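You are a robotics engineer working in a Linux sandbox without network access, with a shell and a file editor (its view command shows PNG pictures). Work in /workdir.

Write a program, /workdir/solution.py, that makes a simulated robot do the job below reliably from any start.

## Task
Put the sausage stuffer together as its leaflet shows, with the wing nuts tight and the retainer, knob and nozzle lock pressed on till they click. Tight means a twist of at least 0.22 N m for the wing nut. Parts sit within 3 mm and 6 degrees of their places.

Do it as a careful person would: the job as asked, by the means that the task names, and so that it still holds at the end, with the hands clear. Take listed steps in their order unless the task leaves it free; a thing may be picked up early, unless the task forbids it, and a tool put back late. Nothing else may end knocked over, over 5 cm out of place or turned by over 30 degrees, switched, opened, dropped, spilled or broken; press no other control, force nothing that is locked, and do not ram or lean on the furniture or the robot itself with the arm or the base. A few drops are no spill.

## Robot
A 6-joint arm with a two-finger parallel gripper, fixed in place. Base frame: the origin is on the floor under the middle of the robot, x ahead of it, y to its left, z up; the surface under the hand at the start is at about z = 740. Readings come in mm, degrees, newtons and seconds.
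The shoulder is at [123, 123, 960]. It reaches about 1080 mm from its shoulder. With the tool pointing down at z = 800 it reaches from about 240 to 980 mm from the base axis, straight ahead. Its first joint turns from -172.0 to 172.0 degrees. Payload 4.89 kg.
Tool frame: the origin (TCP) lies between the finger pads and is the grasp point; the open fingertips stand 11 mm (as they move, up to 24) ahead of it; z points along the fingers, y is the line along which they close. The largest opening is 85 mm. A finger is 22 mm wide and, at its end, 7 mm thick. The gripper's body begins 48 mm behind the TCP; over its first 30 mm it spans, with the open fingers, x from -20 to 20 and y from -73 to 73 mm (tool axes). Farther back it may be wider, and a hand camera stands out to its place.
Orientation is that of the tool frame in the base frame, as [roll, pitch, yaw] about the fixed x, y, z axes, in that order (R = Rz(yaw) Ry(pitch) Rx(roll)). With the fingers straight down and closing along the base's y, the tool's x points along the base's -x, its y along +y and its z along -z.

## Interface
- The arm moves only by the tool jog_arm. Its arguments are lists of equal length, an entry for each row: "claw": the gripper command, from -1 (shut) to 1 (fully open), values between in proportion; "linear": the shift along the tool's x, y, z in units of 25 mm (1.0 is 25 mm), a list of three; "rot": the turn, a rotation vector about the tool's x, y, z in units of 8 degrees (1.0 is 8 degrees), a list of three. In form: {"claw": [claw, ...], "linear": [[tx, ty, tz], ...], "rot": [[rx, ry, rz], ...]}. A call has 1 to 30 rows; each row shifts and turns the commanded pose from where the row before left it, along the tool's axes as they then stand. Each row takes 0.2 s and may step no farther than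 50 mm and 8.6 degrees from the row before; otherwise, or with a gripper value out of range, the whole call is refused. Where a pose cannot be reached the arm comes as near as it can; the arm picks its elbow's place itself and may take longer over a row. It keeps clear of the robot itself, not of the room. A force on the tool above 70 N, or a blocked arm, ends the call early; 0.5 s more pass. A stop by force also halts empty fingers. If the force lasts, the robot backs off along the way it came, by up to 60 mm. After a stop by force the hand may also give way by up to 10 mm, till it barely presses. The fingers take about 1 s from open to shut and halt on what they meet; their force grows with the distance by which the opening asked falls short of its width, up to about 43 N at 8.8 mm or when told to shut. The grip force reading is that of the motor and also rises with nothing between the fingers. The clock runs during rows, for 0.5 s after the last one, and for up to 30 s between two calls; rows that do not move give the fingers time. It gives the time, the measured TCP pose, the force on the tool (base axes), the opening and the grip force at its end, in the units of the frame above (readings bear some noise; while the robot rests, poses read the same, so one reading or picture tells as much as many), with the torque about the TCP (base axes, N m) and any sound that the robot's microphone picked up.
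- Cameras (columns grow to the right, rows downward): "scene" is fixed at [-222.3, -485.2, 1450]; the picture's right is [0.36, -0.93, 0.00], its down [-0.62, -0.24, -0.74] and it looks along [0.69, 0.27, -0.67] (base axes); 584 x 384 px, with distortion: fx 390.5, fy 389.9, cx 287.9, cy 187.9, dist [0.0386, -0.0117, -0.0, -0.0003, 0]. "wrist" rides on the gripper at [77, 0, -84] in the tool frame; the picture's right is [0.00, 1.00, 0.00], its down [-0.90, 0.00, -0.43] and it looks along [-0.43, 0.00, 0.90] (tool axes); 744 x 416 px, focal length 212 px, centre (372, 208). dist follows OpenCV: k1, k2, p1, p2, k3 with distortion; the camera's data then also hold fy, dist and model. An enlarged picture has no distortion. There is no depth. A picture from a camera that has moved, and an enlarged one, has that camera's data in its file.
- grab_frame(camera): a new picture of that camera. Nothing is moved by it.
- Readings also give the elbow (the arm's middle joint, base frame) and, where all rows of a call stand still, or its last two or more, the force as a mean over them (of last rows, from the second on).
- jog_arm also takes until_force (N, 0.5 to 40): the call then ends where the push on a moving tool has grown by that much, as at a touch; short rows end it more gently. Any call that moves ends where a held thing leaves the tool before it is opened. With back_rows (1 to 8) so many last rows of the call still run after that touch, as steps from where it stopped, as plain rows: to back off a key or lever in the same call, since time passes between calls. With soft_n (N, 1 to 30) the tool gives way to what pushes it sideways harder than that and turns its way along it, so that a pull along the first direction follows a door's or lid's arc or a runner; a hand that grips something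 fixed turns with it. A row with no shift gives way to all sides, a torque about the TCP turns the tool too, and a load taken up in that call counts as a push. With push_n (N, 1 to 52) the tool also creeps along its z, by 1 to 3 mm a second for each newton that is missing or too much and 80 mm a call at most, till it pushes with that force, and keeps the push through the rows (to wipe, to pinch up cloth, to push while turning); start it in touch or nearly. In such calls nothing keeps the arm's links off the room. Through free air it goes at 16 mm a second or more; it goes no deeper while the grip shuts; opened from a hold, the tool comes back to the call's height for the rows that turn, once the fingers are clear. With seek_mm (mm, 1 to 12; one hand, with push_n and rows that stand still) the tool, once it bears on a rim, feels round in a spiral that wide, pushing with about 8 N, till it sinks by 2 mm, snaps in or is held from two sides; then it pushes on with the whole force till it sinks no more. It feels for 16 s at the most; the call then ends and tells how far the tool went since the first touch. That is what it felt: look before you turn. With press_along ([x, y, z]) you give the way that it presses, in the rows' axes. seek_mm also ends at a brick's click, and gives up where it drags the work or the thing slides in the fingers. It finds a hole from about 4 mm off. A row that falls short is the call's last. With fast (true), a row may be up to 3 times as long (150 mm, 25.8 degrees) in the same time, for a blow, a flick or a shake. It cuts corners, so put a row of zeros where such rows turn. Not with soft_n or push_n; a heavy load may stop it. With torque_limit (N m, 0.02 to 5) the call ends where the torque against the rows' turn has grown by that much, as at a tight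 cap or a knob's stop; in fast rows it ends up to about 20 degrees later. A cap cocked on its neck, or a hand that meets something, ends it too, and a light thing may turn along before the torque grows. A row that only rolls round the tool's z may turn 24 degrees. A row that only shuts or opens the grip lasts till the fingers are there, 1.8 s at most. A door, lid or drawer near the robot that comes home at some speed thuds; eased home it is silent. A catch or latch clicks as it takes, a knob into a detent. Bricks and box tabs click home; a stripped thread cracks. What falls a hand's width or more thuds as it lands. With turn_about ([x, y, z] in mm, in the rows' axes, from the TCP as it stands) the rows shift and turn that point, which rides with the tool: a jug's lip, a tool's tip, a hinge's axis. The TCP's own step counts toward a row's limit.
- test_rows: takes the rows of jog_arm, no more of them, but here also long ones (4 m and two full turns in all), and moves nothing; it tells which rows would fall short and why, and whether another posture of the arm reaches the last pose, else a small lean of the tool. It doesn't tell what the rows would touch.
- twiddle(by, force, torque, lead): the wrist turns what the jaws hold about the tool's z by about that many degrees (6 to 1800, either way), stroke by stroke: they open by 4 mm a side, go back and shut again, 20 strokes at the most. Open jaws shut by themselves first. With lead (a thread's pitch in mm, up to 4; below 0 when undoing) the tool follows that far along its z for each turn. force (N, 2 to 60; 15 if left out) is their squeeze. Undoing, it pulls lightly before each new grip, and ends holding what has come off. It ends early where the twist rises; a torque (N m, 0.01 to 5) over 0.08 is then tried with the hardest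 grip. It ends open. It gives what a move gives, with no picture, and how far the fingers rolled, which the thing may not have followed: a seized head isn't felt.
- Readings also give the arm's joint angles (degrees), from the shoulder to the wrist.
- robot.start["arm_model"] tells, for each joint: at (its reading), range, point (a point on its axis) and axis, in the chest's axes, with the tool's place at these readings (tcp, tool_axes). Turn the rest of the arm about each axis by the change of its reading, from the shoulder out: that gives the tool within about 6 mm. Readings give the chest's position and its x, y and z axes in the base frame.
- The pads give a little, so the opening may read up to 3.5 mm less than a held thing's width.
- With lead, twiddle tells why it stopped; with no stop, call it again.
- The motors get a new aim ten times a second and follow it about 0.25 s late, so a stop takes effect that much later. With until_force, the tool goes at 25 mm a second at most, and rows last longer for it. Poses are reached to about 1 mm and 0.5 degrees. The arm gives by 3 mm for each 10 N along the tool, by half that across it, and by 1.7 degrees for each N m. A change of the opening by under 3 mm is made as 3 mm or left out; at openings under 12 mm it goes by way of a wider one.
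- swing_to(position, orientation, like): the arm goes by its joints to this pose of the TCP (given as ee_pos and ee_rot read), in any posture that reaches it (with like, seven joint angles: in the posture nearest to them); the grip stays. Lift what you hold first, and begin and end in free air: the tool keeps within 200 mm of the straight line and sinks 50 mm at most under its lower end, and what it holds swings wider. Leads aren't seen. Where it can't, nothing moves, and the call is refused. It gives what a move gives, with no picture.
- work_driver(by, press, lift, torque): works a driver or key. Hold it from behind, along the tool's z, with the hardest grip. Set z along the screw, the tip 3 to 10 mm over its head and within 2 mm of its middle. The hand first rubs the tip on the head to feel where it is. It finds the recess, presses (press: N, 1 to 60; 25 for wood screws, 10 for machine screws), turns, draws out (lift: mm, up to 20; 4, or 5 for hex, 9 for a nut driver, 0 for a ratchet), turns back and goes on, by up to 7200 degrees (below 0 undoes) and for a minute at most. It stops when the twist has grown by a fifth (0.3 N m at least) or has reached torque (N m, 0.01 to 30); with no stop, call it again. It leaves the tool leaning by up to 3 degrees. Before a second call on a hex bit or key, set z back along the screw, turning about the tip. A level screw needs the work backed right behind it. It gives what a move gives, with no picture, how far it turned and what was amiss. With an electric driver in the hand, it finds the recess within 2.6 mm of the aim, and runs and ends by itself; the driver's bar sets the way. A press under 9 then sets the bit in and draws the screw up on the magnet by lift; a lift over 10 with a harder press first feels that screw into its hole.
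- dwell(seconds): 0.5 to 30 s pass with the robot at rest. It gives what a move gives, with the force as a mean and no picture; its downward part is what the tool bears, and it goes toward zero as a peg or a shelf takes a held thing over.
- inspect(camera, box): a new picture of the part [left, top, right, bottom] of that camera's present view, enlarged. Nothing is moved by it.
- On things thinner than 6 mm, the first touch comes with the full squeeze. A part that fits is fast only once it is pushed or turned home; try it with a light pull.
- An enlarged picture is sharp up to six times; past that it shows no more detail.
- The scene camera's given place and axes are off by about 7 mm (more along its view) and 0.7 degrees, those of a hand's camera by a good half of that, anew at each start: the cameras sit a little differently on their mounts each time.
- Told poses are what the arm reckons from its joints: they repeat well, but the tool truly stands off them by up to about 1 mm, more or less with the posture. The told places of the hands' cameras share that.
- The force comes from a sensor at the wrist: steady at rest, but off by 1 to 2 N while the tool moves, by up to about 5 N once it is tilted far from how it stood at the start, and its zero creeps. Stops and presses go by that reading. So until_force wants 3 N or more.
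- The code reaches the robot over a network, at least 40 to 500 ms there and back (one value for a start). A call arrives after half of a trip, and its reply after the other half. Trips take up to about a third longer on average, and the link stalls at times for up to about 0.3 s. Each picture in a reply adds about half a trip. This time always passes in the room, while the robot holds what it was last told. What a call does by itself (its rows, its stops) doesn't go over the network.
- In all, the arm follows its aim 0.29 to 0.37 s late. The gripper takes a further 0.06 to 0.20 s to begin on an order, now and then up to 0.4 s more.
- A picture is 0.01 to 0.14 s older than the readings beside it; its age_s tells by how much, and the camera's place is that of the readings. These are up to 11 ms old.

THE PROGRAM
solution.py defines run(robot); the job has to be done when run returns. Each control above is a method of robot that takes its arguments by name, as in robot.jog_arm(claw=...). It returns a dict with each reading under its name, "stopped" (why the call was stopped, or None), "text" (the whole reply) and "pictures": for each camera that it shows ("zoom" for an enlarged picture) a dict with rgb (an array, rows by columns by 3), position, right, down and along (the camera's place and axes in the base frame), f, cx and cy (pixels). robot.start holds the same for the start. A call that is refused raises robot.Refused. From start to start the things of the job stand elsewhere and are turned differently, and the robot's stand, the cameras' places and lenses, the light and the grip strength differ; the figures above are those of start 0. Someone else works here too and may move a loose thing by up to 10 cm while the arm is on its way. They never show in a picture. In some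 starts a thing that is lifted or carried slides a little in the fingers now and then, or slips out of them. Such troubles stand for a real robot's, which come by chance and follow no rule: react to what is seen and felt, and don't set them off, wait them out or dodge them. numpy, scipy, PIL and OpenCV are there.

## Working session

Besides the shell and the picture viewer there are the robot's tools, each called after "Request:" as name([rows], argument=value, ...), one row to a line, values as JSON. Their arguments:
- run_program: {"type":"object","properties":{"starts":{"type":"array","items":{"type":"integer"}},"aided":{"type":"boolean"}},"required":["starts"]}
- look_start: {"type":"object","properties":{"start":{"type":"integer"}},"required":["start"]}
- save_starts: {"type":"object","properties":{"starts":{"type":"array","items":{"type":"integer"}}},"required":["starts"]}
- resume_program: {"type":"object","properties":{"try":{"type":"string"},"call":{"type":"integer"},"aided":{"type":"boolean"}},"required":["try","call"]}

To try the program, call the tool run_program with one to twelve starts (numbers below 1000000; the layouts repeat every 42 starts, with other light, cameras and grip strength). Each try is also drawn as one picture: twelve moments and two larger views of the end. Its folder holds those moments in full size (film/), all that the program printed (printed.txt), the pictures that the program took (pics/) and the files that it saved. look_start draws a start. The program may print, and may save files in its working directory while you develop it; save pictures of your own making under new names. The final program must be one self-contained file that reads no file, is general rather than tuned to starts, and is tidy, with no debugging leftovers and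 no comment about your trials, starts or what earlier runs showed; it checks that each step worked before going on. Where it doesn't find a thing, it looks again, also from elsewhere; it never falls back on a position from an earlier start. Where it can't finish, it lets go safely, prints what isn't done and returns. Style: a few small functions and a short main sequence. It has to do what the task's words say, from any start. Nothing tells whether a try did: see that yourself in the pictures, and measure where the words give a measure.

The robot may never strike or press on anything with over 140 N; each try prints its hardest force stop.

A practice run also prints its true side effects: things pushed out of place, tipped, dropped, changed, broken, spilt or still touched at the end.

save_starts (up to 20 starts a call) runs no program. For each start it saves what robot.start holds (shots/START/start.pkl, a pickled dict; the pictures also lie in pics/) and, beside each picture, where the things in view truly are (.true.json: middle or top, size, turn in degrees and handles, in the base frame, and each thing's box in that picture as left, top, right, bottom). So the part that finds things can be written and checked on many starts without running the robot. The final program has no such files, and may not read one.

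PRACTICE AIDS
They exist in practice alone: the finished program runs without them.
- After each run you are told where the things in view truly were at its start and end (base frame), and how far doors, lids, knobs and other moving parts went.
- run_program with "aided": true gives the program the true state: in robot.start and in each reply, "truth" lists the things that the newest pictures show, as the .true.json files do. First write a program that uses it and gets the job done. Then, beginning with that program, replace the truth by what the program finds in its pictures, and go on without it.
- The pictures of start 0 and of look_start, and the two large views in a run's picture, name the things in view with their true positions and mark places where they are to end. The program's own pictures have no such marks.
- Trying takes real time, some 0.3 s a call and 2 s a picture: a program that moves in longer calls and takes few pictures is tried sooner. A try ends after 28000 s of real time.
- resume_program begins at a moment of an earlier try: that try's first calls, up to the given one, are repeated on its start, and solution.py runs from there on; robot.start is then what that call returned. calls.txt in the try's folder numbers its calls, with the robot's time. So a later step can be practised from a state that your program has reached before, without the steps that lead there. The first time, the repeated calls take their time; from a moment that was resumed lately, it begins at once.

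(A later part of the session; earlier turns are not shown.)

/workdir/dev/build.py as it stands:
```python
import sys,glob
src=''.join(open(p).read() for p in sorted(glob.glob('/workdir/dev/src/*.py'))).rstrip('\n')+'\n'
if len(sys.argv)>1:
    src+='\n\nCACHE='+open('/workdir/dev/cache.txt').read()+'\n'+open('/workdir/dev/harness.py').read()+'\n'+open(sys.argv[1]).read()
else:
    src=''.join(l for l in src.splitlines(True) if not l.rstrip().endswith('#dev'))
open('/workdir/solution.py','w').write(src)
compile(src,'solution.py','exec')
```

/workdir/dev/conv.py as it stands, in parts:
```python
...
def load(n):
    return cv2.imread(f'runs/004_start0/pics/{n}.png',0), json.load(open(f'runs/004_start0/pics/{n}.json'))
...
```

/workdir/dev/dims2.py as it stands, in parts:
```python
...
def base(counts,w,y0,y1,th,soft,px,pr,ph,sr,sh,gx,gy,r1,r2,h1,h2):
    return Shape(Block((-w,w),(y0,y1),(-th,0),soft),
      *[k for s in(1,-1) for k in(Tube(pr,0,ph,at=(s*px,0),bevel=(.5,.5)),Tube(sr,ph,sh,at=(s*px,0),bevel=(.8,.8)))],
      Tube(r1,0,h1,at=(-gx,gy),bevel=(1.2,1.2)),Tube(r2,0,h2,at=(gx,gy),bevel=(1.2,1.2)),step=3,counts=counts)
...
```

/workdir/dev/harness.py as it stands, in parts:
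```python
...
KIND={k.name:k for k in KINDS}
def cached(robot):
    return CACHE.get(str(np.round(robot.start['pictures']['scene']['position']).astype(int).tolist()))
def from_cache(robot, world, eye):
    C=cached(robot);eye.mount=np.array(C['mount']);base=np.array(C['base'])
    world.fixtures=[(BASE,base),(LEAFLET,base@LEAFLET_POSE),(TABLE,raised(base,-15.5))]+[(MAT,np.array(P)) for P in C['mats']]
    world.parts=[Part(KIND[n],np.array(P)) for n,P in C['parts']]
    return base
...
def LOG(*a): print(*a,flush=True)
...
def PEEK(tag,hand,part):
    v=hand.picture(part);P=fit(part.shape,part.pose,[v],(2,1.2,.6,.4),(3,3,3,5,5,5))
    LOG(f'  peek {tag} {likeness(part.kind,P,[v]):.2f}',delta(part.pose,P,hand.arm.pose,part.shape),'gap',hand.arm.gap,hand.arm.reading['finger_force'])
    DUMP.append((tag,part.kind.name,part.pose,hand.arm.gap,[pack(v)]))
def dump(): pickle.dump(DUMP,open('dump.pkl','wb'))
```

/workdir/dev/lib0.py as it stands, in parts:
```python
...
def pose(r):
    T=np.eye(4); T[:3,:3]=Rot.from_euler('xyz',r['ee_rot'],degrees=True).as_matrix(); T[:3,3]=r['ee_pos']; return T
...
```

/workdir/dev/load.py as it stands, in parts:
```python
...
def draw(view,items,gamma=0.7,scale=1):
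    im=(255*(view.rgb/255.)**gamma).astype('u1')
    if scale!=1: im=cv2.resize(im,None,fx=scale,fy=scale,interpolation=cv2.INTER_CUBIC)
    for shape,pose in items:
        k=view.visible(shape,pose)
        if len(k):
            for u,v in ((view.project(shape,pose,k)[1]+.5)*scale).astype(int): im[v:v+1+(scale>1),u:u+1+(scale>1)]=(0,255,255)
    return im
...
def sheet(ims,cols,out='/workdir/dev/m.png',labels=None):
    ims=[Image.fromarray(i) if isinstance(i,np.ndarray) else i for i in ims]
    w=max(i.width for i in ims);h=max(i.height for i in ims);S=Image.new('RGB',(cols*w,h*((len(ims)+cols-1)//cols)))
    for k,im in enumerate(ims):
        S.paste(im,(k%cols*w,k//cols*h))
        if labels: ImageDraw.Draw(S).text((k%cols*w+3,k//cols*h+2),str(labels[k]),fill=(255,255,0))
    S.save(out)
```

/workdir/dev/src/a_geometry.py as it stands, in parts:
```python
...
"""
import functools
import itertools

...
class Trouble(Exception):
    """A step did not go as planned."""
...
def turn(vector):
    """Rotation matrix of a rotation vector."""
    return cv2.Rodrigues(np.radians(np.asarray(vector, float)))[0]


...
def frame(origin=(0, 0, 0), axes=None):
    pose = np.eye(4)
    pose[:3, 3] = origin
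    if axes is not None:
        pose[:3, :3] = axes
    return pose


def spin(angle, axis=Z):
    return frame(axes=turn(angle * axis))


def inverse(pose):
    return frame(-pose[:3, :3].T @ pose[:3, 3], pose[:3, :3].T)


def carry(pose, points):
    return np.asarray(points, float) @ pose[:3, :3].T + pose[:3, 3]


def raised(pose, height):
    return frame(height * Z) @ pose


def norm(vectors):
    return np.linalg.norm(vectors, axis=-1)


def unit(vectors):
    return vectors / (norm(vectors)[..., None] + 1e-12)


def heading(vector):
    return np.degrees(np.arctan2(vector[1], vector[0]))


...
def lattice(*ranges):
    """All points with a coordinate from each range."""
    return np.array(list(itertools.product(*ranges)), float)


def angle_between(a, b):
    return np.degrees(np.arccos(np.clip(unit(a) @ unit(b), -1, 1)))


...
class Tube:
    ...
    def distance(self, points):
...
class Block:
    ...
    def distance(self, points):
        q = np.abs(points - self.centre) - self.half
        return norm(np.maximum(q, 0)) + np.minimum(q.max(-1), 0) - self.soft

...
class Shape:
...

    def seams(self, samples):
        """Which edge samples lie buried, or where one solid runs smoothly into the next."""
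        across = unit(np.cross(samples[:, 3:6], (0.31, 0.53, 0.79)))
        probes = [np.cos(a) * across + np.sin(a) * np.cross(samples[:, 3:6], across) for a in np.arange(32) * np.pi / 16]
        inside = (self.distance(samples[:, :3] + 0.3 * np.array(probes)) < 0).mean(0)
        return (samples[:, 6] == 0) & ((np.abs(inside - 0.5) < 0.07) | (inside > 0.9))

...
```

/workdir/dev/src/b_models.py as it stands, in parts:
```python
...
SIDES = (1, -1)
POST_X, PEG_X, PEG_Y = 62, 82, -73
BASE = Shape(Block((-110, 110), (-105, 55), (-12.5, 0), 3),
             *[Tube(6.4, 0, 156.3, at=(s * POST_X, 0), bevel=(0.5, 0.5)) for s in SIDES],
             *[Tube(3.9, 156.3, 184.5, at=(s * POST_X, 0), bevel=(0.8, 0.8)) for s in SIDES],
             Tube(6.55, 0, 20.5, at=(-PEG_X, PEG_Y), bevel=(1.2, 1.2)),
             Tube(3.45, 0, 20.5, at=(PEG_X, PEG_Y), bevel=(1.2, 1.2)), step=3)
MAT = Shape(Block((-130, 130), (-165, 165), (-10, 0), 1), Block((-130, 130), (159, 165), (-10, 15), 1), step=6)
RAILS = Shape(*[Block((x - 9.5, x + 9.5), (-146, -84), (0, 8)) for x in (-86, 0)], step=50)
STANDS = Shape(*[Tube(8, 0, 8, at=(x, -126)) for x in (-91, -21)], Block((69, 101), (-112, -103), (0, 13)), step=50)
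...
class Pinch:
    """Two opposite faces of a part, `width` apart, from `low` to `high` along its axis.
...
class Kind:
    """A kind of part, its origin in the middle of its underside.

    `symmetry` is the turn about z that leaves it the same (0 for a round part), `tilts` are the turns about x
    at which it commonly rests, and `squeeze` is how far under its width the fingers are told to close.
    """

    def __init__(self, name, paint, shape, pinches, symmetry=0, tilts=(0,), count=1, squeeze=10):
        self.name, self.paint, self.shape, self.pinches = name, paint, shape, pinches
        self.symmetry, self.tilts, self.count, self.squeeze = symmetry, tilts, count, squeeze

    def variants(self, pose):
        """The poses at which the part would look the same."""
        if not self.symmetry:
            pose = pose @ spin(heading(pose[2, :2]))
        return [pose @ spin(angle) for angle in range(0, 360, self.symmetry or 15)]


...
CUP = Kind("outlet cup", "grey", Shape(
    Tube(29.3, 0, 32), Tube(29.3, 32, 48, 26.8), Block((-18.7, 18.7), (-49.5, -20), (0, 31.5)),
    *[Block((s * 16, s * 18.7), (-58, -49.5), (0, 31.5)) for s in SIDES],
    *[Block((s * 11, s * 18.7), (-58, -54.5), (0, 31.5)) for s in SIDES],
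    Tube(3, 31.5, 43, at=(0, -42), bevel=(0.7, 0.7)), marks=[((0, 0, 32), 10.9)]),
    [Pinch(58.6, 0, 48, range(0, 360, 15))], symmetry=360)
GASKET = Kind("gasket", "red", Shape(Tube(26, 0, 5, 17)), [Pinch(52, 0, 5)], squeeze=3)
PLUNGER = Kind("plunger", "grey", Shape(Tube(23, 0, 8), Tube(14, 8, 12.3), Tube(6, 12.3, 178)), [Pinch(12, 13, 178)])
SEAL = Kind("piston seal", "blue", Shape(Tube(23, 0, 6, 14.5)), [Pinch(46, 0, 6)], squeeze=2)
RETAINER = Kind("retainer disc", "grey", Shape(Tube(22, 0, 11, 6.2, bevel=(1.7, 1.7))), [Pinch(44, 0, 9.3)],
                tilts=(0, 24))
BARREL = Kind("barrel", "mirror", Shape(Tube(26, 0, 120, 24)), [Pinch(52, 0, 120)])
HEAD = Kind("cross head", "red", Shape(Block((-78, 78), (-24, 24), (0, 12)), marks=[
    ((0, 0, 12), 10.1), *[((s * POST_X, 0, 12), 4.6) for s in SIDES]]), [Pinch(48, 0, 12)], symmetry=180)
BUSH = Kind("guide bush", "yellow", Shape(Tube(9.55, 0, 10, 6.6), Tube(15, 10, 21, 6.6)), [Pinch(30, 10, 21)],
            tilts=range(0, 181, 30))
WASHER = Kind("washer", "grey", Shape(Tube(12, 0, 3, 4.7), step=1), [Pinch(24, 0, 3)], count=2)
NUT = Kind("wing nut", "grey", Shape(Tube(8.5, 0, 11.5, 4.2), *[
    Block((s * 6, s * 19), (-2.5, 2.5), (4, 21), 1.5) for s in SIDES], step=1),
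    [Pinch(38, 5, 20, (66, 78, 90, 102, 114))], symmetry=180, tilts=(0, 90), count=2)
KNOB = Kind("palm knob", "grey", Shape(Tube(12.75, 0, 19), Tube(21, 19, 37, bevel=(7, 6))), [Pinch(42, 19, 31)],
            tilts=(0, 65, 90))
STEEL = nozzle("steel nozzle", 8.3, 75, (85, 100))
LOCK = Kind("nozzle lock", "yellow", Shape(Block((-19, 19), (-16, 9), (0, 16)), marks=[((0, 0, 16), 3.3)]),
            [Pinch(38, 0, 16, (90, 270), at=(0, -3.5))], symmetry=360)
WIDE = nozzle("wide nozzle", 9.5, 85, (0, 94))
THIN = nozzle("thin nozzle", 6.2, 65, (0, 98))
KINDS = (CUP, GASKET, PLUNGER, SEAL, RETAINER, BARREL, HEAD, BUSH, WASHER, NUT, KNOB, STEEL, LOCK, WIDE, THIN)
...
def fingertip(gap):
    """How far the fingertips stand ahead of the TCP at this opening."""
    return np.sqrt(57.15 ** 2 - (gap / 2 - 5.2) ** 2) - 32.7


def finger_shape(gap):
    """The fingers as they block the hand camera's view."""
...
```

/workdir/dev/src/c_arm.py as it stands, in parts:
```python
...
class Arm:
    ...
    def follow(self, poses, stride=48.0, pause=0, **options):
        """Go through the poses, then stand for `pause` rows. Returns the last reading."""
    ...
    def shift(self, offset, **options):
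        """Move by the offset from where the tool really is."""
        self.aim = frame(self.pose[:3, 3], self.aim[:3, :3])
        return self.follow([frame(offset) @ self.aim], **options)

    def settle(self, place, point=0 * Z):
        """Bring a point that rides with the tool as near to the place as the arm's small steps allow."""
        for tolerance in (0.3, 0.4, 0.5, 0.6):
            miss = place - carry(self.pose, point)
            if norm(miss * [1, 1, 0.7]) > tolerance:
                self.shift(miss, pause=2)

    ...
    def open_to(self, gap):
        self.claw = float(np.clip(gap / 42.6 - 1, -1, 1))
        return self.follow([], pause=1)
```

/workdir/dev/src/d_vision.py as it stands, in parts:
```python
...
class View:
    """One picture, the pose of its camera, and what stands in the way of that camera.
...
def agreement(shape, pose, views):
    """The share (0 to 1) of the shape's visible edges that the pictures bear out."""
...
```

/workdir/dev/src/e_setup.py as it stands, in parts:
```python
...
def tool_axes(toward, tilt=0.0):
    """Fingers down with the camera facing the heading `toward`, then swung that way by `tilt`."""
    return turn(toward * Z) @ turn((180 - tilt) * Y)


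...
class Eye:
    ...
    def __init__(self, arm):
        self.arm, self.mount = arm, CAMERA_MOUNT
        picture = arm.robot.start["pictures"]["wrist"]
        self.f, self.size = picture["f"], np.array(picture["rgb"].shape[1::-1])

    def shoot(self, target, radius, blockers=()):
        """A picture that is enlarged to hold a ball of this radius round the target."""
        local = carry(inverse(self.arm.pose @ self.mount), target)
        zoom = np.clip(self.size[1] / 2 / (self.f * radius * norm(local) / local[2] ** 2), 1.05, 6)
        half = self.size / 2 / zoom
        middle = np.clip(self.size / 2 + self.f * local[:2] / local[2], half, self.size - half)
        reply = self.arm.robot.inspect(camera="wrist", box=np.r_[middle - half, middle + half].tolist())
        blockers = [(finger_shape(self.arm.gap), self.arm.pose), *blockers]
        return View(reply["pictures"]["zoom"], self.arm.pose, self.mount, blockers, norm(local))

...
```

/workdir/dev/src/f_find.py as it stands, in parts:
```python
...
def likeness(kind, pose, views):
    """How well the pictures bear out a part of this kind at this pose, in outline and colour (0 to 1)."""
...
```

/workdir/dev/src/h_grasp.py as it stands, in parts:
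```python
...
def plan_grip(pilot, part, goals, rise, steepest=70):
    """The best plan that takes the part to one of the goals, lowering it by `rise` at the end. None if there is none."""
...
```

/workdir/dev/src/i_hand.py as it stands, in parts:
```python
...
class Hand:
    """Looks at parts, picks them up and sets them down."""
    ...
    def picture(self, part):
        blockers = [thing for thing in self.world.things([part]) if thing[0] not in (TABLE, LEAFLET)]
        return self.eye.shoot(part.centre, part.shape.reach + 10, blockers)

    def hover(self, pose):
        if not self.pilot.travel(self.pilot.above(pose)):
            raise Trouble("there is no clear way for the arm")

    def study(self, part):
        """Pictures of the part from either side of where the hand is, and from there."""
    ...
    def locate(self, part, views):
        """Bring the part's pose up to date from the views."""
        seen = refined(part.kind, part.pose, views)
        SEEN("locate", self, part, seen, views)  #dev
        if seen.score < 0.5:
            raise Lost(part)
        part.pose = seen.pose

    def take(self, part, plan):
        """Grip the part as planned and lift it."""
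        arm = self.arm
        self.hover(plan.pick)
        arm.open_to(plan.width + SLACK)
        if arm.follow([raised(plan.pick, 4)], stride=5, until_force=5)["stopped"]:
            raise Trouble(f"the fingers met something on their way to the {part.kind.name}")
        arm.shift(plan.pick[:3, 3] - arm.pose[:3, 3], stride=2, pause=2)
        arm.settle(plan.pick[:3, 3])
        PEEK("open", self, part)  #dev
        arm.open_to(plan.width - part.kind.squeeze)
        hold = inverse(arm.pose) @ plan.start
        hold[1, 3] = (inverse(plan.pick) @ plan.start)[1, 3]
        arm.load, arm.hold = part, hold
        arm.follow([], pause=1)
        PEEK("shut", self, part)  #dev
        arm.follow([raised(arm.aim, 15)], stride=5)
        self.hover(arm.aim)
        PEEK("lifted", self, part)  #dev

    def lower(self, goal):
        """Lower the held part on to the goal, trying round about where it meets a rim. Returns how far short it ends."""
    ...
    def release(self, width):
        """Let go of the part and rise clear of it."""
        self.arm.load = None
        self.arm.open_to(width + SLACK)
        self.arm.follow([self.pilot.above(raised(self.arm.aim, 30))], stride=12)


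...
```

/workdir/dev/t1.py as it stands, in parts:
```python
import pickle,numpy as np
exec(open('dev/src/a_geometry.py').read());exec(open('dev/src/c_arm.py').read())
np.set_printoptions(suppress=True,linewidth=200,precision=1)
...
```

Request:
run_program(starts=[0], aided=true)

```text
start 0: the program ran to its end; ended at 237 s after 171 calls; force stops 0; side effects: none; picture: runs/011_start0/film.png
truly, at the start (base frame, mm): outlet cup middle [748.0, -74.0, 774.0], turned -136.0 degrees; gasket middle [785.0, 117.0, 760.0], turned -136.0 degrees; plunger middle [827.0, -154.0, 839.0], turned -136.0 degrees; piston seal middle [724.0, 58.0, 761.0], turned -136.0 degrees; barrel middle [885.0, -28.0, 810.0], turned -135.0 degrees; cross head middle [838.0, 32.0, 756.0], turned 37.0 degrees; guide bush middle [363.0, -566.0, 760.0], turned -63.0 degrees; washer middle [367.0, -282.0, 759.0], turned -137.0 degrees; washer middle [316.0, -330.0, 759.0], turned -137.0 degrees; steel nozzle middle [168.0, -470.0, 752.0], turned 50.0 degrees; wide nozzle middle [445.0, -457.0, 792.0], turned 70.0 degrees; thin nozzle middle [396.0, -359.0, 782.0], turned -142.0 degrees; retainer disc middle [679.0, 14.0, 755.0], turned -120.0 degrees; wing nut middle [553.0, -442.0, 758.0], turned -94.0 degrees; wing nut middle [363.0, -425.0, 758.0], turned 49.0 degrees; palm knob middle [493.0, -496.0, 768.0], turned 31.0 degrees
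truly, at the end (base frame, mm): outlet cup middle [618.0, -264.0, 779.0], turned -136.0 degrees; gasket middle [785.0, 117.0, 760.0], turned -136.0 degrees; plunger middle [627.0, -274.0, 876.0], turned -138.0 degrees; piston seal middle [724.0, 58.0, 761.0], turned -136.0 degrees; barrel middle [885.0, -28.0, 810.0], turned -135.0 degrees; cross head middle [838.0, 32.0, 756.0], turned 37.0 degrees; guide bush middle [363.0, -566.0, 760.0], turned -63.0 degrees; washer middle [367.0, -282.0, 759.0], turned -137.0 degrees; washer middle [316.0, -330.0, 759.0], turned -137.0 degrees; steel nozzle middle [168.0, -470.0, 752.0], turned 50.0 degrees; wide nozzle middle [445.0, -457.0, 792.0], turned 70.0 degrees; thin nozzle middle [396.0, -359.0, 782.0], turned -142.0 degrees; retainer disc middle [679.0, 14.0, 755.0], turned -120.0 degrees; wing nut middle [553.0, -442.0, 758.0], turned -94.0 degrees; wing nut middle [363.0, -425.0, 758.0], turned 49.0 degrees; palm knob middle [493.0, -496.0, 768.0], turned 31.0 degrees
p 58.9 42.9
  peek hover 0.82 [ 1.02  0.02 -0.1  -0.41  0.23  0.  ] gap 58.9 42.2
  target base 0.84 moved [ 0.1   0.15 -0.23] tilt 0.0 at [-0.19 -0.02 -0.23]
  lower 54.0 off [-0.17  0.19] [-0.1, -0.2, -2.3] [-0.02, -0.02, 0.0] None None
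  lower 11.7 off [0.13 0.29] [0.1, 0.2, -2.7] [-0.08, 0.0, 0.0] None None
  lower 0.1 off [-0.27 -0.37] [-0.4, 0.0, -0.6] [-0.01, 0.0, 0.02] None None
  peek down 0.77 [ 0.88  0.15  0.14 -0.27 -0.21  0.  ] gap 58.9 42.6
  locate outlet cup 0.80 moved [-0.37  0.72 -0.28] tilt 0.2 at [-0.08 -0.84 -0.32]
== gasket 74.0
  locate gasket 0.84 moved [-0.02  0.02  0.01] tilt 0.7 at [-388.27 -166.65    2.24]
  plan 5.2 tilt 1 origin in tool [-0.   -0.   22.53]
  peek open 0.83 [-1.05 -0.14  1.06 -0.07 -1.34  0.  ] gap 62.3 0.0
  peek shut 0.80 [-1.89 -0.01  2.56 -0.16 -2.13  0.01] gap 49.6 1.9
  peek lifted 0.17 [ 0.21 -0.   -1.    3.14 -0.24  0.  ] gap 49.3 0.1
  peek hover 0.21 [ 1.93 -0.22 -2.17  1.56  2.06 -0.01] gap 49.3 0.1
  target outlet cup 0.82 moved [-0.03 -0.25 -0.55] tilt 0.2 at [ 0.08 -0.66 -0.86]
  lower 38.4 off [-0.29 -0.1 ] [0.0, 0.2, 0.2] [-0.02, 0.02, 0.01] None None
  lower 11.4 off [-0.09  0.1 ] [-0.6, -0.2, 0.1] [0.02, -0.07, 0.01] None None
  lower -0.3 off [-0.25  0.01] [-0.1, 0.6, 2.7] [-0.02, -0.02, 0.04] None None
  peek down 0.15 [ 1.71 -0.15 -1.65  2.86  3.27 -0.01] gap 49.3 0.9
  locate gasket 0.19 moved [ 0.04  0.4  10.79] tilt 1.5 at [-0.34 -1.06 42.47]
== plunger 167.8
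  locate plunger 0.80 moved [-0.07  0.28 -0.39] tilt 0.1 at [-225.64   54.59   -5.67]
  plan 0.4 tilt 0 origin in tool [  0.     0.   164.09]
  peek open 0.81 [ 0.39  0.07 -0.28  0.02 -0.12  0.  ] gap 21.5 0.0
  peek shut 0.77 [ 0.98  0.16 -0.44 -0.09 -0.49  0.  ] gap 11.9 40.8
  peek lifted 0.80 [ 1.24  0.12 -0.76  0.05 -0.57  0.  ] gap 11.9 40.4
  peek hover 0.83 [ 0.15  0.04  0.69  0.08 -0.22  0.  ] gap 11.9 40.2
  target outlet cup 0.84 moved [ 0.2  -0.27 -1.11] tilt 0.4 at [-0.13 -0.56 -1.45]
  lower 12.4 off [ 0.54 -0.44] [-0.1, 0.4, -0.7] [-0.07, 0.0, -0.01] None None
  lower -0.7 off [-0.56  0.06] [0.1, 0.3, -0.5] [-0.03, 0.04, 0.01] None None
  peek down 0.84 [ 0.49  0.02  0.23  0.12 -0.32  0.  ] gap 11.9 40.8
  locate plunger 0.85 moved [-0.77  0.66 -5.42] tilt 0.3 at [ 0.27 -1.45 31.26]
== piston seal 236.8
Traceback (most recent call last):
  File "solution.py", line 1138, in run
    hand.hover(raised(plan.pick,40));arm.open_to(85)
                      ^^^^^^^^^
AttributeError: 'NoneType' object has no attribute 'pick'
```

```bash
cd /workdir/dev; cat > dv.py <<'EOF'
exec(open('/workdir/dev/load.py').read())
KIND={k.name:k for k in KINDS}
def unpack(d,gap):
    v=View(dict(rgb=d['rgb'],f=d['f'],cx=d['centre'][0]+.5,cy=d['centre'][1]+.5,position=d['pose'][:3,3],right=d['pose'][:3,0],down=d['pose'][:3,1],along=d['pose'][:3,2]),blockers=[(finger_shape(gap),d['tool'])])
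    v.tool=d['tool'];v.shrink=d['shrink'];return v
def loaddump(run): return pickle.load(open(glob.glob(f'/workdir/runs/{run}*/dump.pkl')[0],'rb'))
if __name__=='__main__':
    D=loaddump(sys.argv[1]);ims=[];lab=[]
    for k,(tag,name,P,gap,vs) in enumerate(D):
        if any(all(w in f'{tag} {name} #{k}#' for w in a.split('+')) for a in sys.argv[2:]):
            for d in vs:
                v=unpack(d,gap);im=draw(v,[(KIND[name].shape if name in KIND else BASE,P)]);ims.append(cv2.resize(im[::-1,::-1],None,fx=.66,fy=.66,interpolation=cv2.INTER_AREA));lab.append(f'{k} {tag} {name}')
    sheet(ims,3,labels=lab)
EOF
head -12 ../runs/011_start0/printed.txt; python dv.py 011 gasket+open gasket+shut gasket+lifted cup+shut cup+down plunger+down
```

```text
== outlet cup 0.0
  locate outlet cup 0.75 moved [-0.08  0.26  0.31] tilt 0.3 at [-226.66  -43.34   -5.04]
  plan 1.0 tilt 0 origin in tool [ 7.    0.   31.12]
  peek open 0.74 [ 0.33 -0.04 -0.03  0.06  0.13 -0.  ] gap 68.4 0.0
  peek shut 0.72 [ 0.63  0.07  0.18 -0.16  0.09  0.  ] gap 58.9 42.9
  peek lifted 0.75 [ 0.76  0.14 -0.04 -0.15  0.1   0.  ] gap 58.9 42.9
  peek hover 0.82 [ 1.02  0.02 -0.1  -0.41  0.23  0.  ] gap 58.9 42.2
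  target base 0.84 moved [ 0.1   0.15 -0.23] tilt 0.0 at [-0.19 -0.02 -0.23]
  lower 54.0 off [-0.17  0.19] [-0.1, -0.2, -2.3] [-0.02, -0.02, 0.0] None None
  lower 11.7 off [0.13 0.29] [0.1, 0.2, -2.7] [-0.08, 0.0, 0.0] None None
  lower 0.1 off [-0.27 -0.37] [-0.4, 0.0, -0.6] [-0.01, 0.0, 0.02] None None
  peek down 0.77 [ 0.88  0.15  0.14 -0.27 -0.21  0.  ] gap 58.9 42.6
```

View /workdir/dev/m.png

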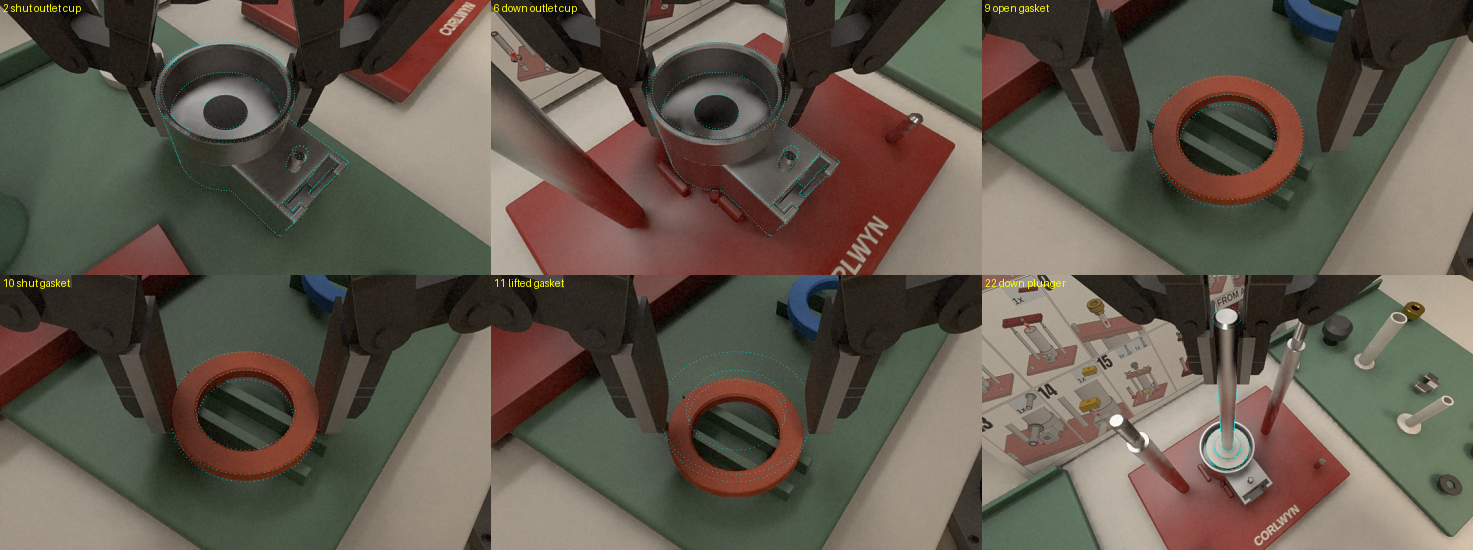

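```bash
cd /workdir/dev; cat > x_ring.py <<'EOF'
def run(robot):
    hand=Hand(robot);arm,world,pilot=hand.arm,hand.world,hand.pilot;base=from_cache(robot,world,hand.eye)
    P={p.kind:p for p in world.parts};back=heading(base[:3,1])
    for kind,w,tests in ((GASKET,52,[(0,2,5),(0,2,8),(0,2,14),(0,-1,3),(0,-1,6)]),(SEAL,46,[(0,0,2),(0,0,4),(42,1,2),(42,1,4),(42,1,7),(42,-2,3)])):
        part=P[kind]
        for tilt,low,sq in tests:
            ax=tool_axes(back+(180 if tilt else 0),tilt);tip=fingertip(w)
            T=frame(part.pose[:3,3]+(low+(4.3 if tilt else 3))*Z-ax@(7 if tilt else 0,0,tip-3),ax)
            hand.hover(raised(T,40));arm.open_to(w+10)
            if sq==tests[0][2] and tilt==0: hand.locate(part,hand.study(part))
            arm.follow([T],stride=8,pause=2);arm.settle(T[:3,3]);r=arm.open_to(w-sq);r=arm.follow([],pause=3)
            g0,f0=r['finger_gap'],r['finger_force']
            r=arm.follow([raised(arm.aim,12)],stride=3,pause=2);v=hand.picture(part)
            z=[u['centre'] for u in hand.eye.last['truth']['things'] if u['name']==kind.name] if isinstance(hand.eye.last['truth'],dict) else [u['centre'] for u in hand.eye.last['truth'] if u['name']==kind.name]
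            print(kind.name,'tilt',tilt,'low',low,'sq',sq,'gap',g0,f0,'after',r['finger_gap'],r['finger_force'],z,r['stopped'],flush=True)
            arm.follow([raised(arm.aim,-12)],stride=3);arm.open_to(w+10)
EOF
sed -i 's/^        blockers = \[(finger_shape(self.arm.gap), self.arm.pose), \*blockers\]/        self.last = reply  #dev\n&/' src/e_setup.py; python build.py x_ring.py
```

```text
(no output)
```

Request:
run_program(starts=[0], aided=true)

```text
start 0: the program ran to its end; ended at 208 s after 153 calls; force stops 0; side effects: none; picture: runs/012_start0/film.png
truly, at the start (base frame, mm): outlet cup middle [748.0, -74.0, 774.0], turned -136.0 degrees; gasket middle [785.0, 117.0, 760.0], turned -136.0 degrees; plunger middle [827.0, -154.0, 839.0], turned -136.0 degrees; piston seal middle [724.0, 58.0, 761.0], turned -136.0 degrees; barrel middle [885.0, -28.0, 810.0], turned -135.0 degrees; cross head middle [838.0, 32.0, 756.0], turned 37.0 degrees; guide bush middle [363.0, -566.0, 760.0], turned -63.0 degrees; washer middle [367.0, -282.0, 759.0], turned -137.0 degrees; washer middle [316.0, -330.0, 759.0], turned -137.0 degrees; steel nozzle middle [168.0, -470.0, 752.0], turned 50.0 degrees; wide nozzle middle [445.0, -457.0, 792.0], turned 70.0 degrees; thin nozzle middle [396.0, -359.0, 782.0], turned -142.0 degrees; retainer disc middle [679.0, 14.0, 755.0], turned -120.0 degrees; wing nut middle [553.0, -442.0, 758.0], turned -94.0 degrees; wing nut middle [363.0, -425.0, 758.0], turned 49.0 degrees; palm knob middle [493.0, -496.0, 768.0], turned 31.0 degrees
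truly, at the end (base frame, mm): outlet cup middle [748.0, -74.0, 774.0], turned -136.0 degrees; gasket middle [785.0, 119.0, 760.0], turned -135.0 degrees; plunger middle [827.0, -154.0, 839.0], turned -136.0 degrees; piston seal middle [724.0, 58.0, 761.0], turned -137.0 degrees; barrel middle [885.0, -28.0, 810.0], turned -135.0 degrees; cross head middle [838.0, 32.0, 756.0], turned 37.0 degrees; guide bush middle [363.0, -566.0, 760.0], turned -63.0 degrees; washer middle [367.0, -282.0, 759.0], turned -137.0 degrees; washer middle [316.0, -330.0, 759.0], turned -137.0 degrees; steel nozzle middle [168.0, -470.0, 752.0], turned 50.0 degrees; wide nozzle middle [445.0, -457.0, 792.0], turned 70.0 degrees; thin nozzle middle [396.0, -359.0, 782.0], turned -142.0 degrees; retainer disc middle [679.0, 14.0, 755.0], turned -120.0 degrees; wing nut middle [553.0, -442.0, 758.0], turned -94.0 degrees; wing nut middle [363.0, -425.0, 758.0], turned 49.0 degrees; palm knob middle [493.0, -496.0, 768.0], turned 31.0 degrees
  locate gasket 0.81 moved [ 0.05 -0.04  0.27] tilt 1.0 at [-388.25 -166.59    2.49]
gasket tilt 0 low 2 sq 5 gap 48.1 0.8 after 47.3 0.1 [[786.0, 118.0, 760.0]] None
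gasket tilt 0 low 2 sq 8 gap 44.7 2.1 after 44.7 1.4 [[784.0, 117.0, 772.0]] None
gasket tilt 0 low 2 sq 14 gap 38.9 3.9 after 38.9 3.3 [[784.0, 117.0, 772.0]] None
gasket tilt 0 low -1 sq 3 gap 49.9 0.6 after 49.3 0.0 [[784.0, 117.0, 760.0]] None
gasket tilt 0 low -1 sq 6 gap 47.3 1.2 after 46.4 0.2 [[785.0, 118.0, 760.0]] None
  locate piston seal 0.91 moved [0.03 0.2  0.51] tilt 0.3 at [-303.34 -167.7     2.72]
piston seal tilt 0 low 0 sq 2 gap 44.7 1.2 after 44.1 0.1 [[725.0, 58.0, 761.0]] None
piston seal tilt 0 low 0 sq 4 gap 42.3 1.4 after 42.3 0.9 [[725.0, 58.0, 771.0]] None
piston seal tilt 42 low 1 sq 2 gap 44.4 0.8 after 44.1 0.1 [[724.0, 57.0, 761.0]] None
piston seal tilt 42 low 1 sq 4 gap 42.9 0.3 after 42.9 0.5 [[725.0, 58.0, 771.0]] None
piston seal tilt 42 low 1 sq 7 gap 39.1 2.6 after 39.1 2.2 [[724.0, 58.0, 773.0]] None
piston seal tilt 42 low -2 sq 3 gap 43.5 1.0 after 43.5 0.9 [[724.0, 58.0, 768.0]] None
```

```bash
cd /workdir/dev; python - <<'EOF'
p='src/b_models.py';s=open(p).read()
s=s.replace("[Pinch(52, 0, 5)], squeeze=3)","[Pinch(52, 0, 5)], soft=True)").replace("[Pinch(46, 0, 6)], squeeze=2)","[Pinch(46, 0, 6)], soft=True)")
s=s.replace("and `squeeze` is how far under its width the fingers are told to close.","and a `soft` part squashes in the fingers.")
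s=s.replace("squeeze=10):","soft=False):").replace("self.count, self.squeeze = symmetry, tilts, count, squeeze","self.count, self.soft = symmetry, tilts, count, soft")
open(p,'w').write(s)
p='src/a_geometry.py';s=open(p).read()
s=s.replace("import functools\n","import copy\nimport functools\n")
s=s.replace('''    def seams(self''','''    def squashed(self, factor):
        """This shape, made narrower along y."""
        other, scale = copy.copy(self), np.array([1, factor, 1])
        other.points, other.tangents, other.core = self.points * scale, unit(self.tangents * scale), self.core * scale
        other.distance = lambda points: self.distance(points / scale)
        return other

    def seams(self''')
s=s.replace('''def norm(vectors):''','''def levelled(pose, height):
    """The pose set upright at this height."""
    return frame([*pose[:2, 3], height], turn(heading(pose[:3, 0]) * Z))


def norm(vectors):''')
open(p,'w').write(s)
p='src/i_hand.py';s=open(p).read()
s=s.replace("plan.width - part.kind.squeeze","plan.width - 10")
s=s.replace('''        arm.follow([], pause=1)
        PEEK''','''        arm.follow([], pause=1)
        if part.kind.soft:
            part.shape = part.shape.squashed(1 - 9.3 / plan.width)
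        PEEK''')
s=s.replace('''        self.arm.load = None
''','''        self.arm.load.shape, self.arm.load = self.arm.load.kind.shape, None
''')
open(p,'w').write(s)
EOF
cat > src/j_job.py <<'EOF'


# ---------------------------------------------------------------- the job

class Step:
    """Put a part of this kind at `place` in the base's frame, in line with the part of kind `on` if given.

    It is let go `drop` above its place; `finish` is what makes it fast before that.
    """

    def __init__(self, kind, place, on=None, drop=0, finish=None, axes=None):
        self.kind, self.place, self.on, self.drop, self.finish = kind, frame(place, axes), on, drop, finish
        self.part = None


class Job:
    def __init__(self, robot):
        self.hand = Hand(robot)
        self.arm, self.world, self.pilot = self.hand.arm, self.hand.world, self.hand.pilot
        self.base, self.fitted = None, []

    def seat(self, step):
        """Where the step's part is to end."""
        anchors = [levelled(part.pose, self.base[2, 3]) for part in self.fitted if part.kind is step.on]
        return (*anchors, self.base)[0] @ step.place

    def goals(self, step):
        """The poses at which the step's part may be let go."""
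        goal = raised(self.seat(step), step.drop)
        return [goal @ spin(angle) for angle in range(0, 360, 15)] if step.kind is NUT else step.kind.variants(goal)

    def free_places(self, part):
        """Places on the mats that are far from other things and near the part, the best first."""
        places = np.vstack([carry(pose, lattice(range(-100, 101, 25), range(-60, 116, 25), [0]))
                            for shape, pose in self.world.fixtures if shape is MAT])
        room = np.min([norm((places - other.centre)[:, :2]) - other.shape.reach
                       for other in self.world.parts if other is not part], axis=0)
        return places[np.argsort(0.1 * norm(places - part.centre) - np.minimum(room, 80))]

    def plan(self, part, step):
        """A plan that brings the part to its place, or else one that sets it down more nearly upright."""
        plan = plan_grip(self.pilot, part, self.goals(step), 200, 10 if step.kind is NUT else 70)
        if plan:
            return plan, True
        for tilt, place in itertools.product((0, 90), self.free_places(part)[[0, 6]]):
            rests = [frame(axes=turn(yaw * Z) @ turn(tilt * X)) @ frame(-part.shape.centre) for yaw in range(0, 360, 15)]
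            rests = [frame(place - carry(rest, part.shape.skin)[:, 2].min() * Z) @ rest for rest in rests]
            if tilt:
                rests = [variant for rest in rests[::2] for variant in part.kind.variants(rest) if abs(variant[2, 2 - 1 - bool(part.kind.symmetry)]) < 0.1]
            plan = plan_grip(self.pilot, part, rests, 40)
            if plan:
                return plan, False
        raise Trouble(f"there is no way to grip the {part.kind.name}")

    def install(self, step):
        hand, arm = self.hand, self.arm
        part = [part for part in self.world.parts if part.kind is step.kind and part not in self.fitted][0]
        for _ in range(4):
            plan, direct = self.plan(part, step)
            hand.hover(raised(plan.pick, 40))
            arm.open_to(85)
            hand.locate(part, hand.study(part))
            plan, direct = self.plan(part, step)
            LOG("  plan", direct, round(plan.cost, 1), "tilt", round(angle_between(plan.pick[:3, 2], -Z)), "origin in tool", (inverse(plan.pick) @ plan.start)[:3, 3])  #dev
            hand.take(part, plan)
            hand.hover(plan.goal @ inverse(arm.hold))
            PEEK("hover", hand, part)  #dev
            hand.lower(plan.goal)
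            if direct and step.finish:
                step.finish(hand, plan.goal)
            PEEK("down", hand, part)  #dev
            hand.release(plan.width)
            if direct:
                break
        part.pose = raised(plan.goal, -step.drop)
        if step.kind is NUT:
            tighten(hand, part)
        arm.open_to(85)
        try:
            hand.locate(part, hand.study(part))
        except Lost:
            pass
        LOG("  result", carry(inverse(self.seat(step)), part.pose[:3, 3]))  #dev
        self.fitted.append(part)


def click(hand, goal):
    arm = hand.arm
    for _ in range(12):
        r = arm.follow([raised(arm.aim, -1.5)], pause=2)
        LOG("  press", round(arm.load.pose[2, 3] - goal[2, 3], 1), r["wrist_force"], r["text"].split("\n")[-1] if not r["text"].split("\n")[-1].startswith("chest") else "", [k for k in r if "sound" in k])  #dev
        if r["wrist_force"][2] > 35:
            break
    arm.shift(0 * Z)


def start_thread(hand, goal):
    pass


def tighten(hand, part):
    pass


STEPS = [
    Step(CUP, (0, 0, 0)),
    Step(GASKET, (0, 0, 32), CUP, drop=15),
    Step(PLUNGER, (0, 0, 37), CUP),
    Step(SEAL, (0, 0, 45), PLUNGER, drop=2),
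    Step(RETAINER, (0, 0, 51), PLUNGER, finish=click),
    Step(BARREL, (0, 0, 37), CUP),
    Step(HEAD, (0, 0, 157)),
    Step(BUSH, (0, 0, 159)),
    *[Step(WASHER, (side * POST_X, 0, 169), drop=3) for side in SIDES],
    *[Step(NUT, (side * POST_X, 0, 172), drop=11, finish=start_thread) for side in SIDES],
    Step(KNOB, (0, 0, 200), PLUNGER, finish=click),
    Step(STEEL, (0, -50.5, 17), CUP, axes=turn(90 * X)),
    Step(LOCK, (0, -42, 32), CUP, finish=click),
    Step(WIDE, (-PEG_X, PEG_Y, 0)),
    Step(THIN, (PEG_X, PEG_Y, 0))]
EOF
python - <<'EOF'
p='/workdir/dev/harness.py';s=open(p).read()
s=s.replace("+[(MAT,np.array(P)) for P in C['mats']]","+[(MAT,np.array(P)) for P in C['mats']]+[(STANDS,np.array(C['mats'][0])),(RAILS,np.array(C['mats'][1]))]")
s=s.replace("def cached(robot):\n","def cached(robot):\n    if RESUME: return RESUME\n")
s=s.replace("likeness(part.kind,P,[v])","agreement(part.shape,P,[v])")
s+='''
def save_state(job,k):
    r=lambda P:np.round(P,6).tolist();w=job.world
    pickle.dump(dict(step=k,time=job.arm.reading['time'],claw=job.arm.claw,base=r(job.base),mount=r(job.hand.eye.mount),mats=[r(P) for s,P in w.fixtures if s is MAT],parts=[(p.kind.name,r(p.pose)) for p in w.parts],fitted=[w.parts.index(p) for p in job.fitted]),open(f'state{k}.pkl','wb'))
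def resumed(robot):
    job=Job(robot);job.base=from_cache(robot,job.world,job.hand.eye);C=cached(robot)
    job.fitted=[job.world.parts[i] for i in C.get('fitted',[])];job.arm.claw=C.get('claw',1.)
    return job,C.get('step',0)
'''
open(p,'w').write(s)
p='/workdir/dev/build.py';s=open(p).read()
s=s.replace("    src+='\\n\\nCACHE='","""    R=None
    if len(sys.argv)>3:
        import pickle
        d=glob.glob(f'/workdir/runs/{sys.argv[2]}*')[0];R=pickle.load(open(f'{d}/state{sys.argv[3]}.pkl','rb'))
        L=[l.split() for l in open(d+'/calls.txt') if l[0].isdigit()]
        print('resume',d,'call',[l[0] for l in L if abs(float(l[1])-R['time'])<.06])
    src+='\\n\\nRESUME='+repr(R)+'\\nCACHE='""")
open(p,'w').write(s)
p='/workdir/dev/src/e_setup.py';s=open(p).read()
s=s.replace('''        picture = arm.robot.start["pictures"]["wrist"]
''','''        picture = arm.robot.grab_frame(camera="wrist")["pictures"]["wrist"]
''')
open(p,'w').write(s)
EOF
cat > x_steps.py <<'EOF'
def run(robot):
    job,first=resumed(robot)
    try:
        for k in range(first,10):
            save_state(job,k);LOG('==',k,STEPS[k].kind.name,job.arm.reading['time']);job.install(STEPS[k])
        save_state(job,k+1)
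    except Exception: traceback.print_exc()
    dump()
EOF
python build.py x_steps.py
```

```text
(no output)
```

Request:
run_program(starts=[0], aided=true)

```text
start 0: the program ran to its end; ended at 545 s after 354 calls; force stops 0; side effects: none; picture: runs/013_start0/film.png
truly, at the start (base frame, mm): outlet cup middle [748.0, -74.0, 774.0], turned -136.0 degrees; gasket middle [785.0, 117.0, 760.0], turned -136.0 degrees; plunger middle [827.0, -154.0, 839.0], turned -136.0 degrees; piston seal middle [724.0, 58.0, 761.0], turned -136.0 degrees; barrel middle [885.0, -28.0, 810.0], turned -135.0 degrees; cross head middle [838.0, 32.0, 756.0], turned 37.0 degrees; guide bush middle [363.0, -566.0, 760.0], turned -63.0 degrees; washer middle [367.0, -282.0, 759.0], turned -137.0 degrees; washer middle [316.0, -330.0, 759.0], turned -137.0 degrees; steel nozzle middle [168.0, -470.0, 752.0], turned 50.0 degrees; wide nozzle middle [445.0, -457.0, 792.0], turned 70.0 degrees; thin nozzle middle [396.0, -359.0, 782.0], turned -142.0 degrees; retainer disc middle [679.0, 14.0, 755.0], turned -120.0 degrees; wing nut middle [553.0, -442.0, 758.0], turned -94.0 degrees; wing nut middle [363.0, -425.0, 758.0], turned 49.0 degrees; palm knob middle [493.0, -496.0, 768.0], turned 31.0 degrees
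truly, at the end (base frame, mm): outlet cup middle [619.0, -265.0, 779.0], turned -136.0 degrees; plunger middle [629.0, -276.0, 881.0], turned -134.0 degrees; barrel middle [629.0, -276.0, 852.0], turned -52.0 degrees; cross head middle [823.0, -34.0, 756.0], turned 38.0 degrees; guide bush middle [363.0, -566.0, 760.0], turned -63.0 degrees; washer middle [367.0, -282.0, 759.0], turned -137.0 degrees; washer middle [316.0, -330.0, 759.0], turned -137.0 degrees; steel nozzle middle [168.0, -470.0, 752.0], turned 50.0 degrees; wide nozzle middle [445.0, -457.0, 792.0], turned 70.0 degrees; thin nozzle middle [396.0, -359.0, 782.0], turned -142.0 degrees; wing nut middle [553.0, -442.0, 758.0], turned -94.0 degrees; wing nut middle [363.0, -425.0, 758.0], turned 49.0 degrees; palm knob middle [493.0, -496.0, 768.0], turned 31.0 degrees; nozzle lock middle [290.0, -371.0, 758.0], turned 57.0 degrees; barrel board middle [805.0, -24.0, 753.0], turned -136.0 degrees; stuffer base middle [611.0, -257.0, 841.0], turned -135.0 degrees
ress 1.0 [-1.0, 0.7, 9.0]  []
  press 0.9 [-1.5, 0.7, 12.4]  []
  press 0.8 [-1.4, 0.5, 14.2]  []
  press -0.1 [-2.8, 0.2, 16.8] heard: snap []
  press -0.1 [-2.0, 0.5, 19.0]  []
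  press -0.3 [-2.1, 0.5, 23.0]  []
  press -3.4 [-2.0, 1.1, 19.8]  []
  press -3.9 [-3.0, 2.6, 21.7]  []
  press -3.9 [-3.0, 2.4, 23.8]  []
  press -4.0 [-3.1, 1.9, 28.3]  []
  peek down 0.50 [ 3.2  -0.44 -4.91  0.06  1.66 -0.07] gap 43.2 42.0
  locate retainer disc 0.84 moved [ 1.11 -0.99  0.15] tilt 1.0 at [-0.76  1.28 51.15]
  result [1.03 1.2  0.15]
== 5 barrel 427.1
  locate barrel 0.83 moved [-0.34  0.29  0.13] tilt 0.2 at [-356.36    6.96   -5.28]
  plan True 1.6 tilt 30 origin in tool [51.43  0.   97.61]
  peek open 0.85 [-0.35  0.06 -0.15 -0.02  0.27  0.01] gap 62.1 0.1
  peek shut 0.82 [-0.36  0.35 -0.08 -0.01  0.3   0.  ] gap 51.6 38.5
  peek lifted 0.85 [-0.36  0.33 -0.07 -0.03  0.25  0.01] gap 51.6 39.2
  peek hover 0.85 [-0.17  0.21 -0.21  0.    0.02 -0.  ] gap 51.6 38.4
  lower 138.6 off [ 0.42 -0.21] [-1.6, 0.0, -0.4] [-0.13, -0.09, -0.11] None None
  lower 82.0 off [ 0.21 -0.79] [-1.5, -0.1, -1.1] [-0.06, -0.12, -0.1] None None
  lower 25.2 off [ 0.01 -0.39] [-1.1, -0.1, -1.1] [-0.05, -0.05, -0.08] None None
  lower 12.6 off [ 0.7  -0.04] [-1.3, 0.8, 0.4] [-0.1, -0.24, -0.17] None None
  lower 6.7 off [-0.09 -0.26] [-0.8, -0.5, -1.4] [-0.06, -0.02, -0.06] stopped in row 5: the for None
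  lower 8.6 off [0.62 0.04] [-1.7, -0.6, -0.8] [0.0, -0.13, -0.1] stopped in row 3: the for None
  lower 9.5 off [ 0.32 -1.56] [-0.4, -0.5, -1.2] [0.01, 0.01, -0.04] stopped in row 4: the for None
  lower -0.2 off [-0.58 -0.96] [-1.5, 0.1, -1.1] [-0.1, -0.11, -0.12] stopped in row 7: the for None
  peek down 0.83 [-0.46  0.26 -0.02  0.07 -0.56 -0.04] gap 51.6 39.3
  locate barrel 0.80 moved [ 0.32 -0.12 -0.47] tilt 0.1 at [ 0.41  0.63 36.53]
  result [-0.05  0.29 -0.47]
== 6 cross head 529.5
  locate cross head 0.25 moved [ 0.57 -0.04 -0.23] tilt 0.3 at [-365.6   -68.26   -5.92]
Traceback (most recent call last):
  File "solution.py", line 1279, in run
    save_state(job,k);LOG('==',k,STEPS[k].kind.name,job.arm.reading['time']);job.install(STEPS[k])
                                                                             ~~~~~~~~~~~^^^^^^^^^^
  File "solution.py", line 1176, in install
    hand.locate(part, hand.study(part))
    ~~~~~~~~~~~^^^^^^^^^^^^^^^^^^^^^^^^
  File "solution.py", line 1055, in locate
    raise Lost(part)
<run_path>.Lost: the cross head is not where it was
```

```bash
cd /workdir/dev; sed -n '/== 1/,/press 1.0/p' ../runs/013_start0/printed.txt | sed 's/  */ /g;s/None//g;s/stopped in row/STOP/' | cut -c1-150; python dv.py 013 gasket+down seal+hover seal+down retainer+hover retainer+down seal+locate+#33#
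```

```text
== 1 gasket 93.0
 locate gasket 0.84 moved [-0.02 0.14 -0.1 ] tilt 0.8 at [-388.36 -166.75 2.13]
 plan True 4.2 tilt 1 origin in tool [-0. -0. 21.7]
 peek open 0.82 [-0.85 -0.12 0.79 0.21 -1.17 -0. ] gap 62.3 0.1
 peek shut 0.80 [ 0.58 -0.05 -1.39 0.78 0.46 -0. ] gap 42.9 1.9
 peek lifted 0.75 [ 0.54 -0.05 -1.63 1.05 1.2 -0. ] gap 42.9 1.8
 peek hover 0.83 [ 0.29 -0.08 -0.82 -0.41 -0.13 0. ] gap 42.9 1.7
 lower -0.3 off [ 0.01 -0.51] [0.3, 0.9, 2.0] [-0.04, 0.09, -0.01]  
 peek down 0.75 [ 0.78 -0.1 -1.43 -0.34 0.27 0. ] gap 42.9 2.0
 locate gasket 0.86 moved [-0.08 -0.33 -1.16] tilt 0.5 at [ 0.75 0.54 30.84]
 result [ 0.29 0.2 -1.16]
== 2 plunger 159.4
 locate plunger 0.82 moved [-0.05 0.33 -1.03] tilt 0.1 at [-225.58 54.63 -6.3 ]
 plan True 0.4 tilt 0 origin in tool [ 0. 0. 164.09]
 peek open 0.83 [ 0.32 -0.2 -0.37 0.02 -0.19 -0. ] gap 22.0 0.1
 peek shut 0.81 [ 0.8 -0.3 -1.07 0.07 -0.37 -0. ] gap 11.9 37.8
 peek lifted 0.80 [ 1. -0.27 -1.27 0. -0.4 -0. ] gap 11.9 38.0
 peek hover 0.81 [ 0.41 -0.3 -0.47 -0.03 -0.17 -0. ] gap 11.9 38.2
 lower -1.4 off [0.25 0.12] [0.3, 0.3, -0.3] [-0.05, 0.06, 0.01]  
 peek down 0.81 [ 1.12 -0.25 -1.37 -0.07 -0.33 -0. ] gap 11.9 38.3
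 locate plunger 0.83 moved [0.36 1.11 1.65] tilt 0.1 at [-0.67 -0.29 38.65]
 result [-1.11 -0.65 1.65]
== 3 piston seal 210.2
 locate piston seal 0.92 moved [0.22 0.43 0.59] tilt 0.5 at [-303.61 -167.76 2.79]
 plan True 6.4 tilt 48 origin in tool [11.46 0. 22.62]
 peek open 0.87 [ 0.05 -0.14 0.02 -0.3 0.12 0.33] gap 56.0 0.1
 peek shut 0.86 [-0.55 -0.02 0.72 0.24 -0.09 -0.27] gap 36.8 3.4
 peek lifted 0.87 [-0.68 0.01 0.99 0.1 0.07 -0.11] gap 36.8 3.4
 peek hover 0.89 [-0.64 -0.01 1.07 0.03 0.15 -0.04] gap 36.8 3.4
 lower 126.9 off [-0.54 0.79] [-1.7, 0.4, -0.7] [-0.08, -0.21, 0.12]  
 lower 69.7 off [-0.14 0.49] [-1.3, -0.3, -0.8] [-0.02, -0.18, 0.15]  
 lower 11.9 off [0.26 0.19] [-1.7, -0.2, -0.5] [0.0, -0.2, 0.17]  
 lower -0.7 off [0.06 0.29] [-1.0, -0.3, -0.2] [0.02, -0.11, 0.12]  
 peek down 0.80 [ 0.41 -0.3 -0.91 -0.78 -0.89 0.86] gap 45.5 39.7
 locate piston seal 0.84 moved [-0.41 0.32 0.04] tilt 3.4 at [-0.68 -0.65 45.04]
 result [-0.25 -0.24 0.04]
== 4 retainer disc 315.1
 locate retainer disc 0.86 moved [-0.51 0.12 -0.01] tilt 0.3 at [-239.89 -168.84 -5.17]
 plan True 5.1 tilt 48 origin in tool [12.76 -0. 24.11]
 peek open 0.81 [ 0.42 -0.03 -0.73 0.01 0.11 -0.01] gap 54.5 0.0
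 peek shut 0.82 [ 0.75 0. -1.22 0.08 0.2 -0.09] gap 44.1 35.2
 peek lifted 0.83 [-2.84 0.04 3.59 0.16 -0.05 -0.17] gap 44.1 35.3
 peek hover 0.84 [-2.48 0.13 3.09 0.2 -0.09 -0.23] gap 44.1 34.7
 lower 122.1 off [-1.12 0.79] [-0.8, 0.3, -1.1] [-0.08, -0.17, 0.08]  
 lower 64.9 off [-0.22 0.29] [-1.3, 0.7, -0.1] [-0.04, -0.11, 0.07]  
 lower 11.2 off [-0.62 0.79] [-0.8, 1.1, -0.2] [-0.07, -0.09, 0.0]  
 lower 1.2 off [0.08 0.29] [-0.8, 0.8, 0.3] [-0.09, -0.14, 0.03] STOP 7: the for 
 press 1.1 [-1.3, 0.5, 4.2] []
 press 1.1 [-1.0, 0.8, 6.5] []
 press 1.0 [-1.0, 0.7, 9.0] []
```

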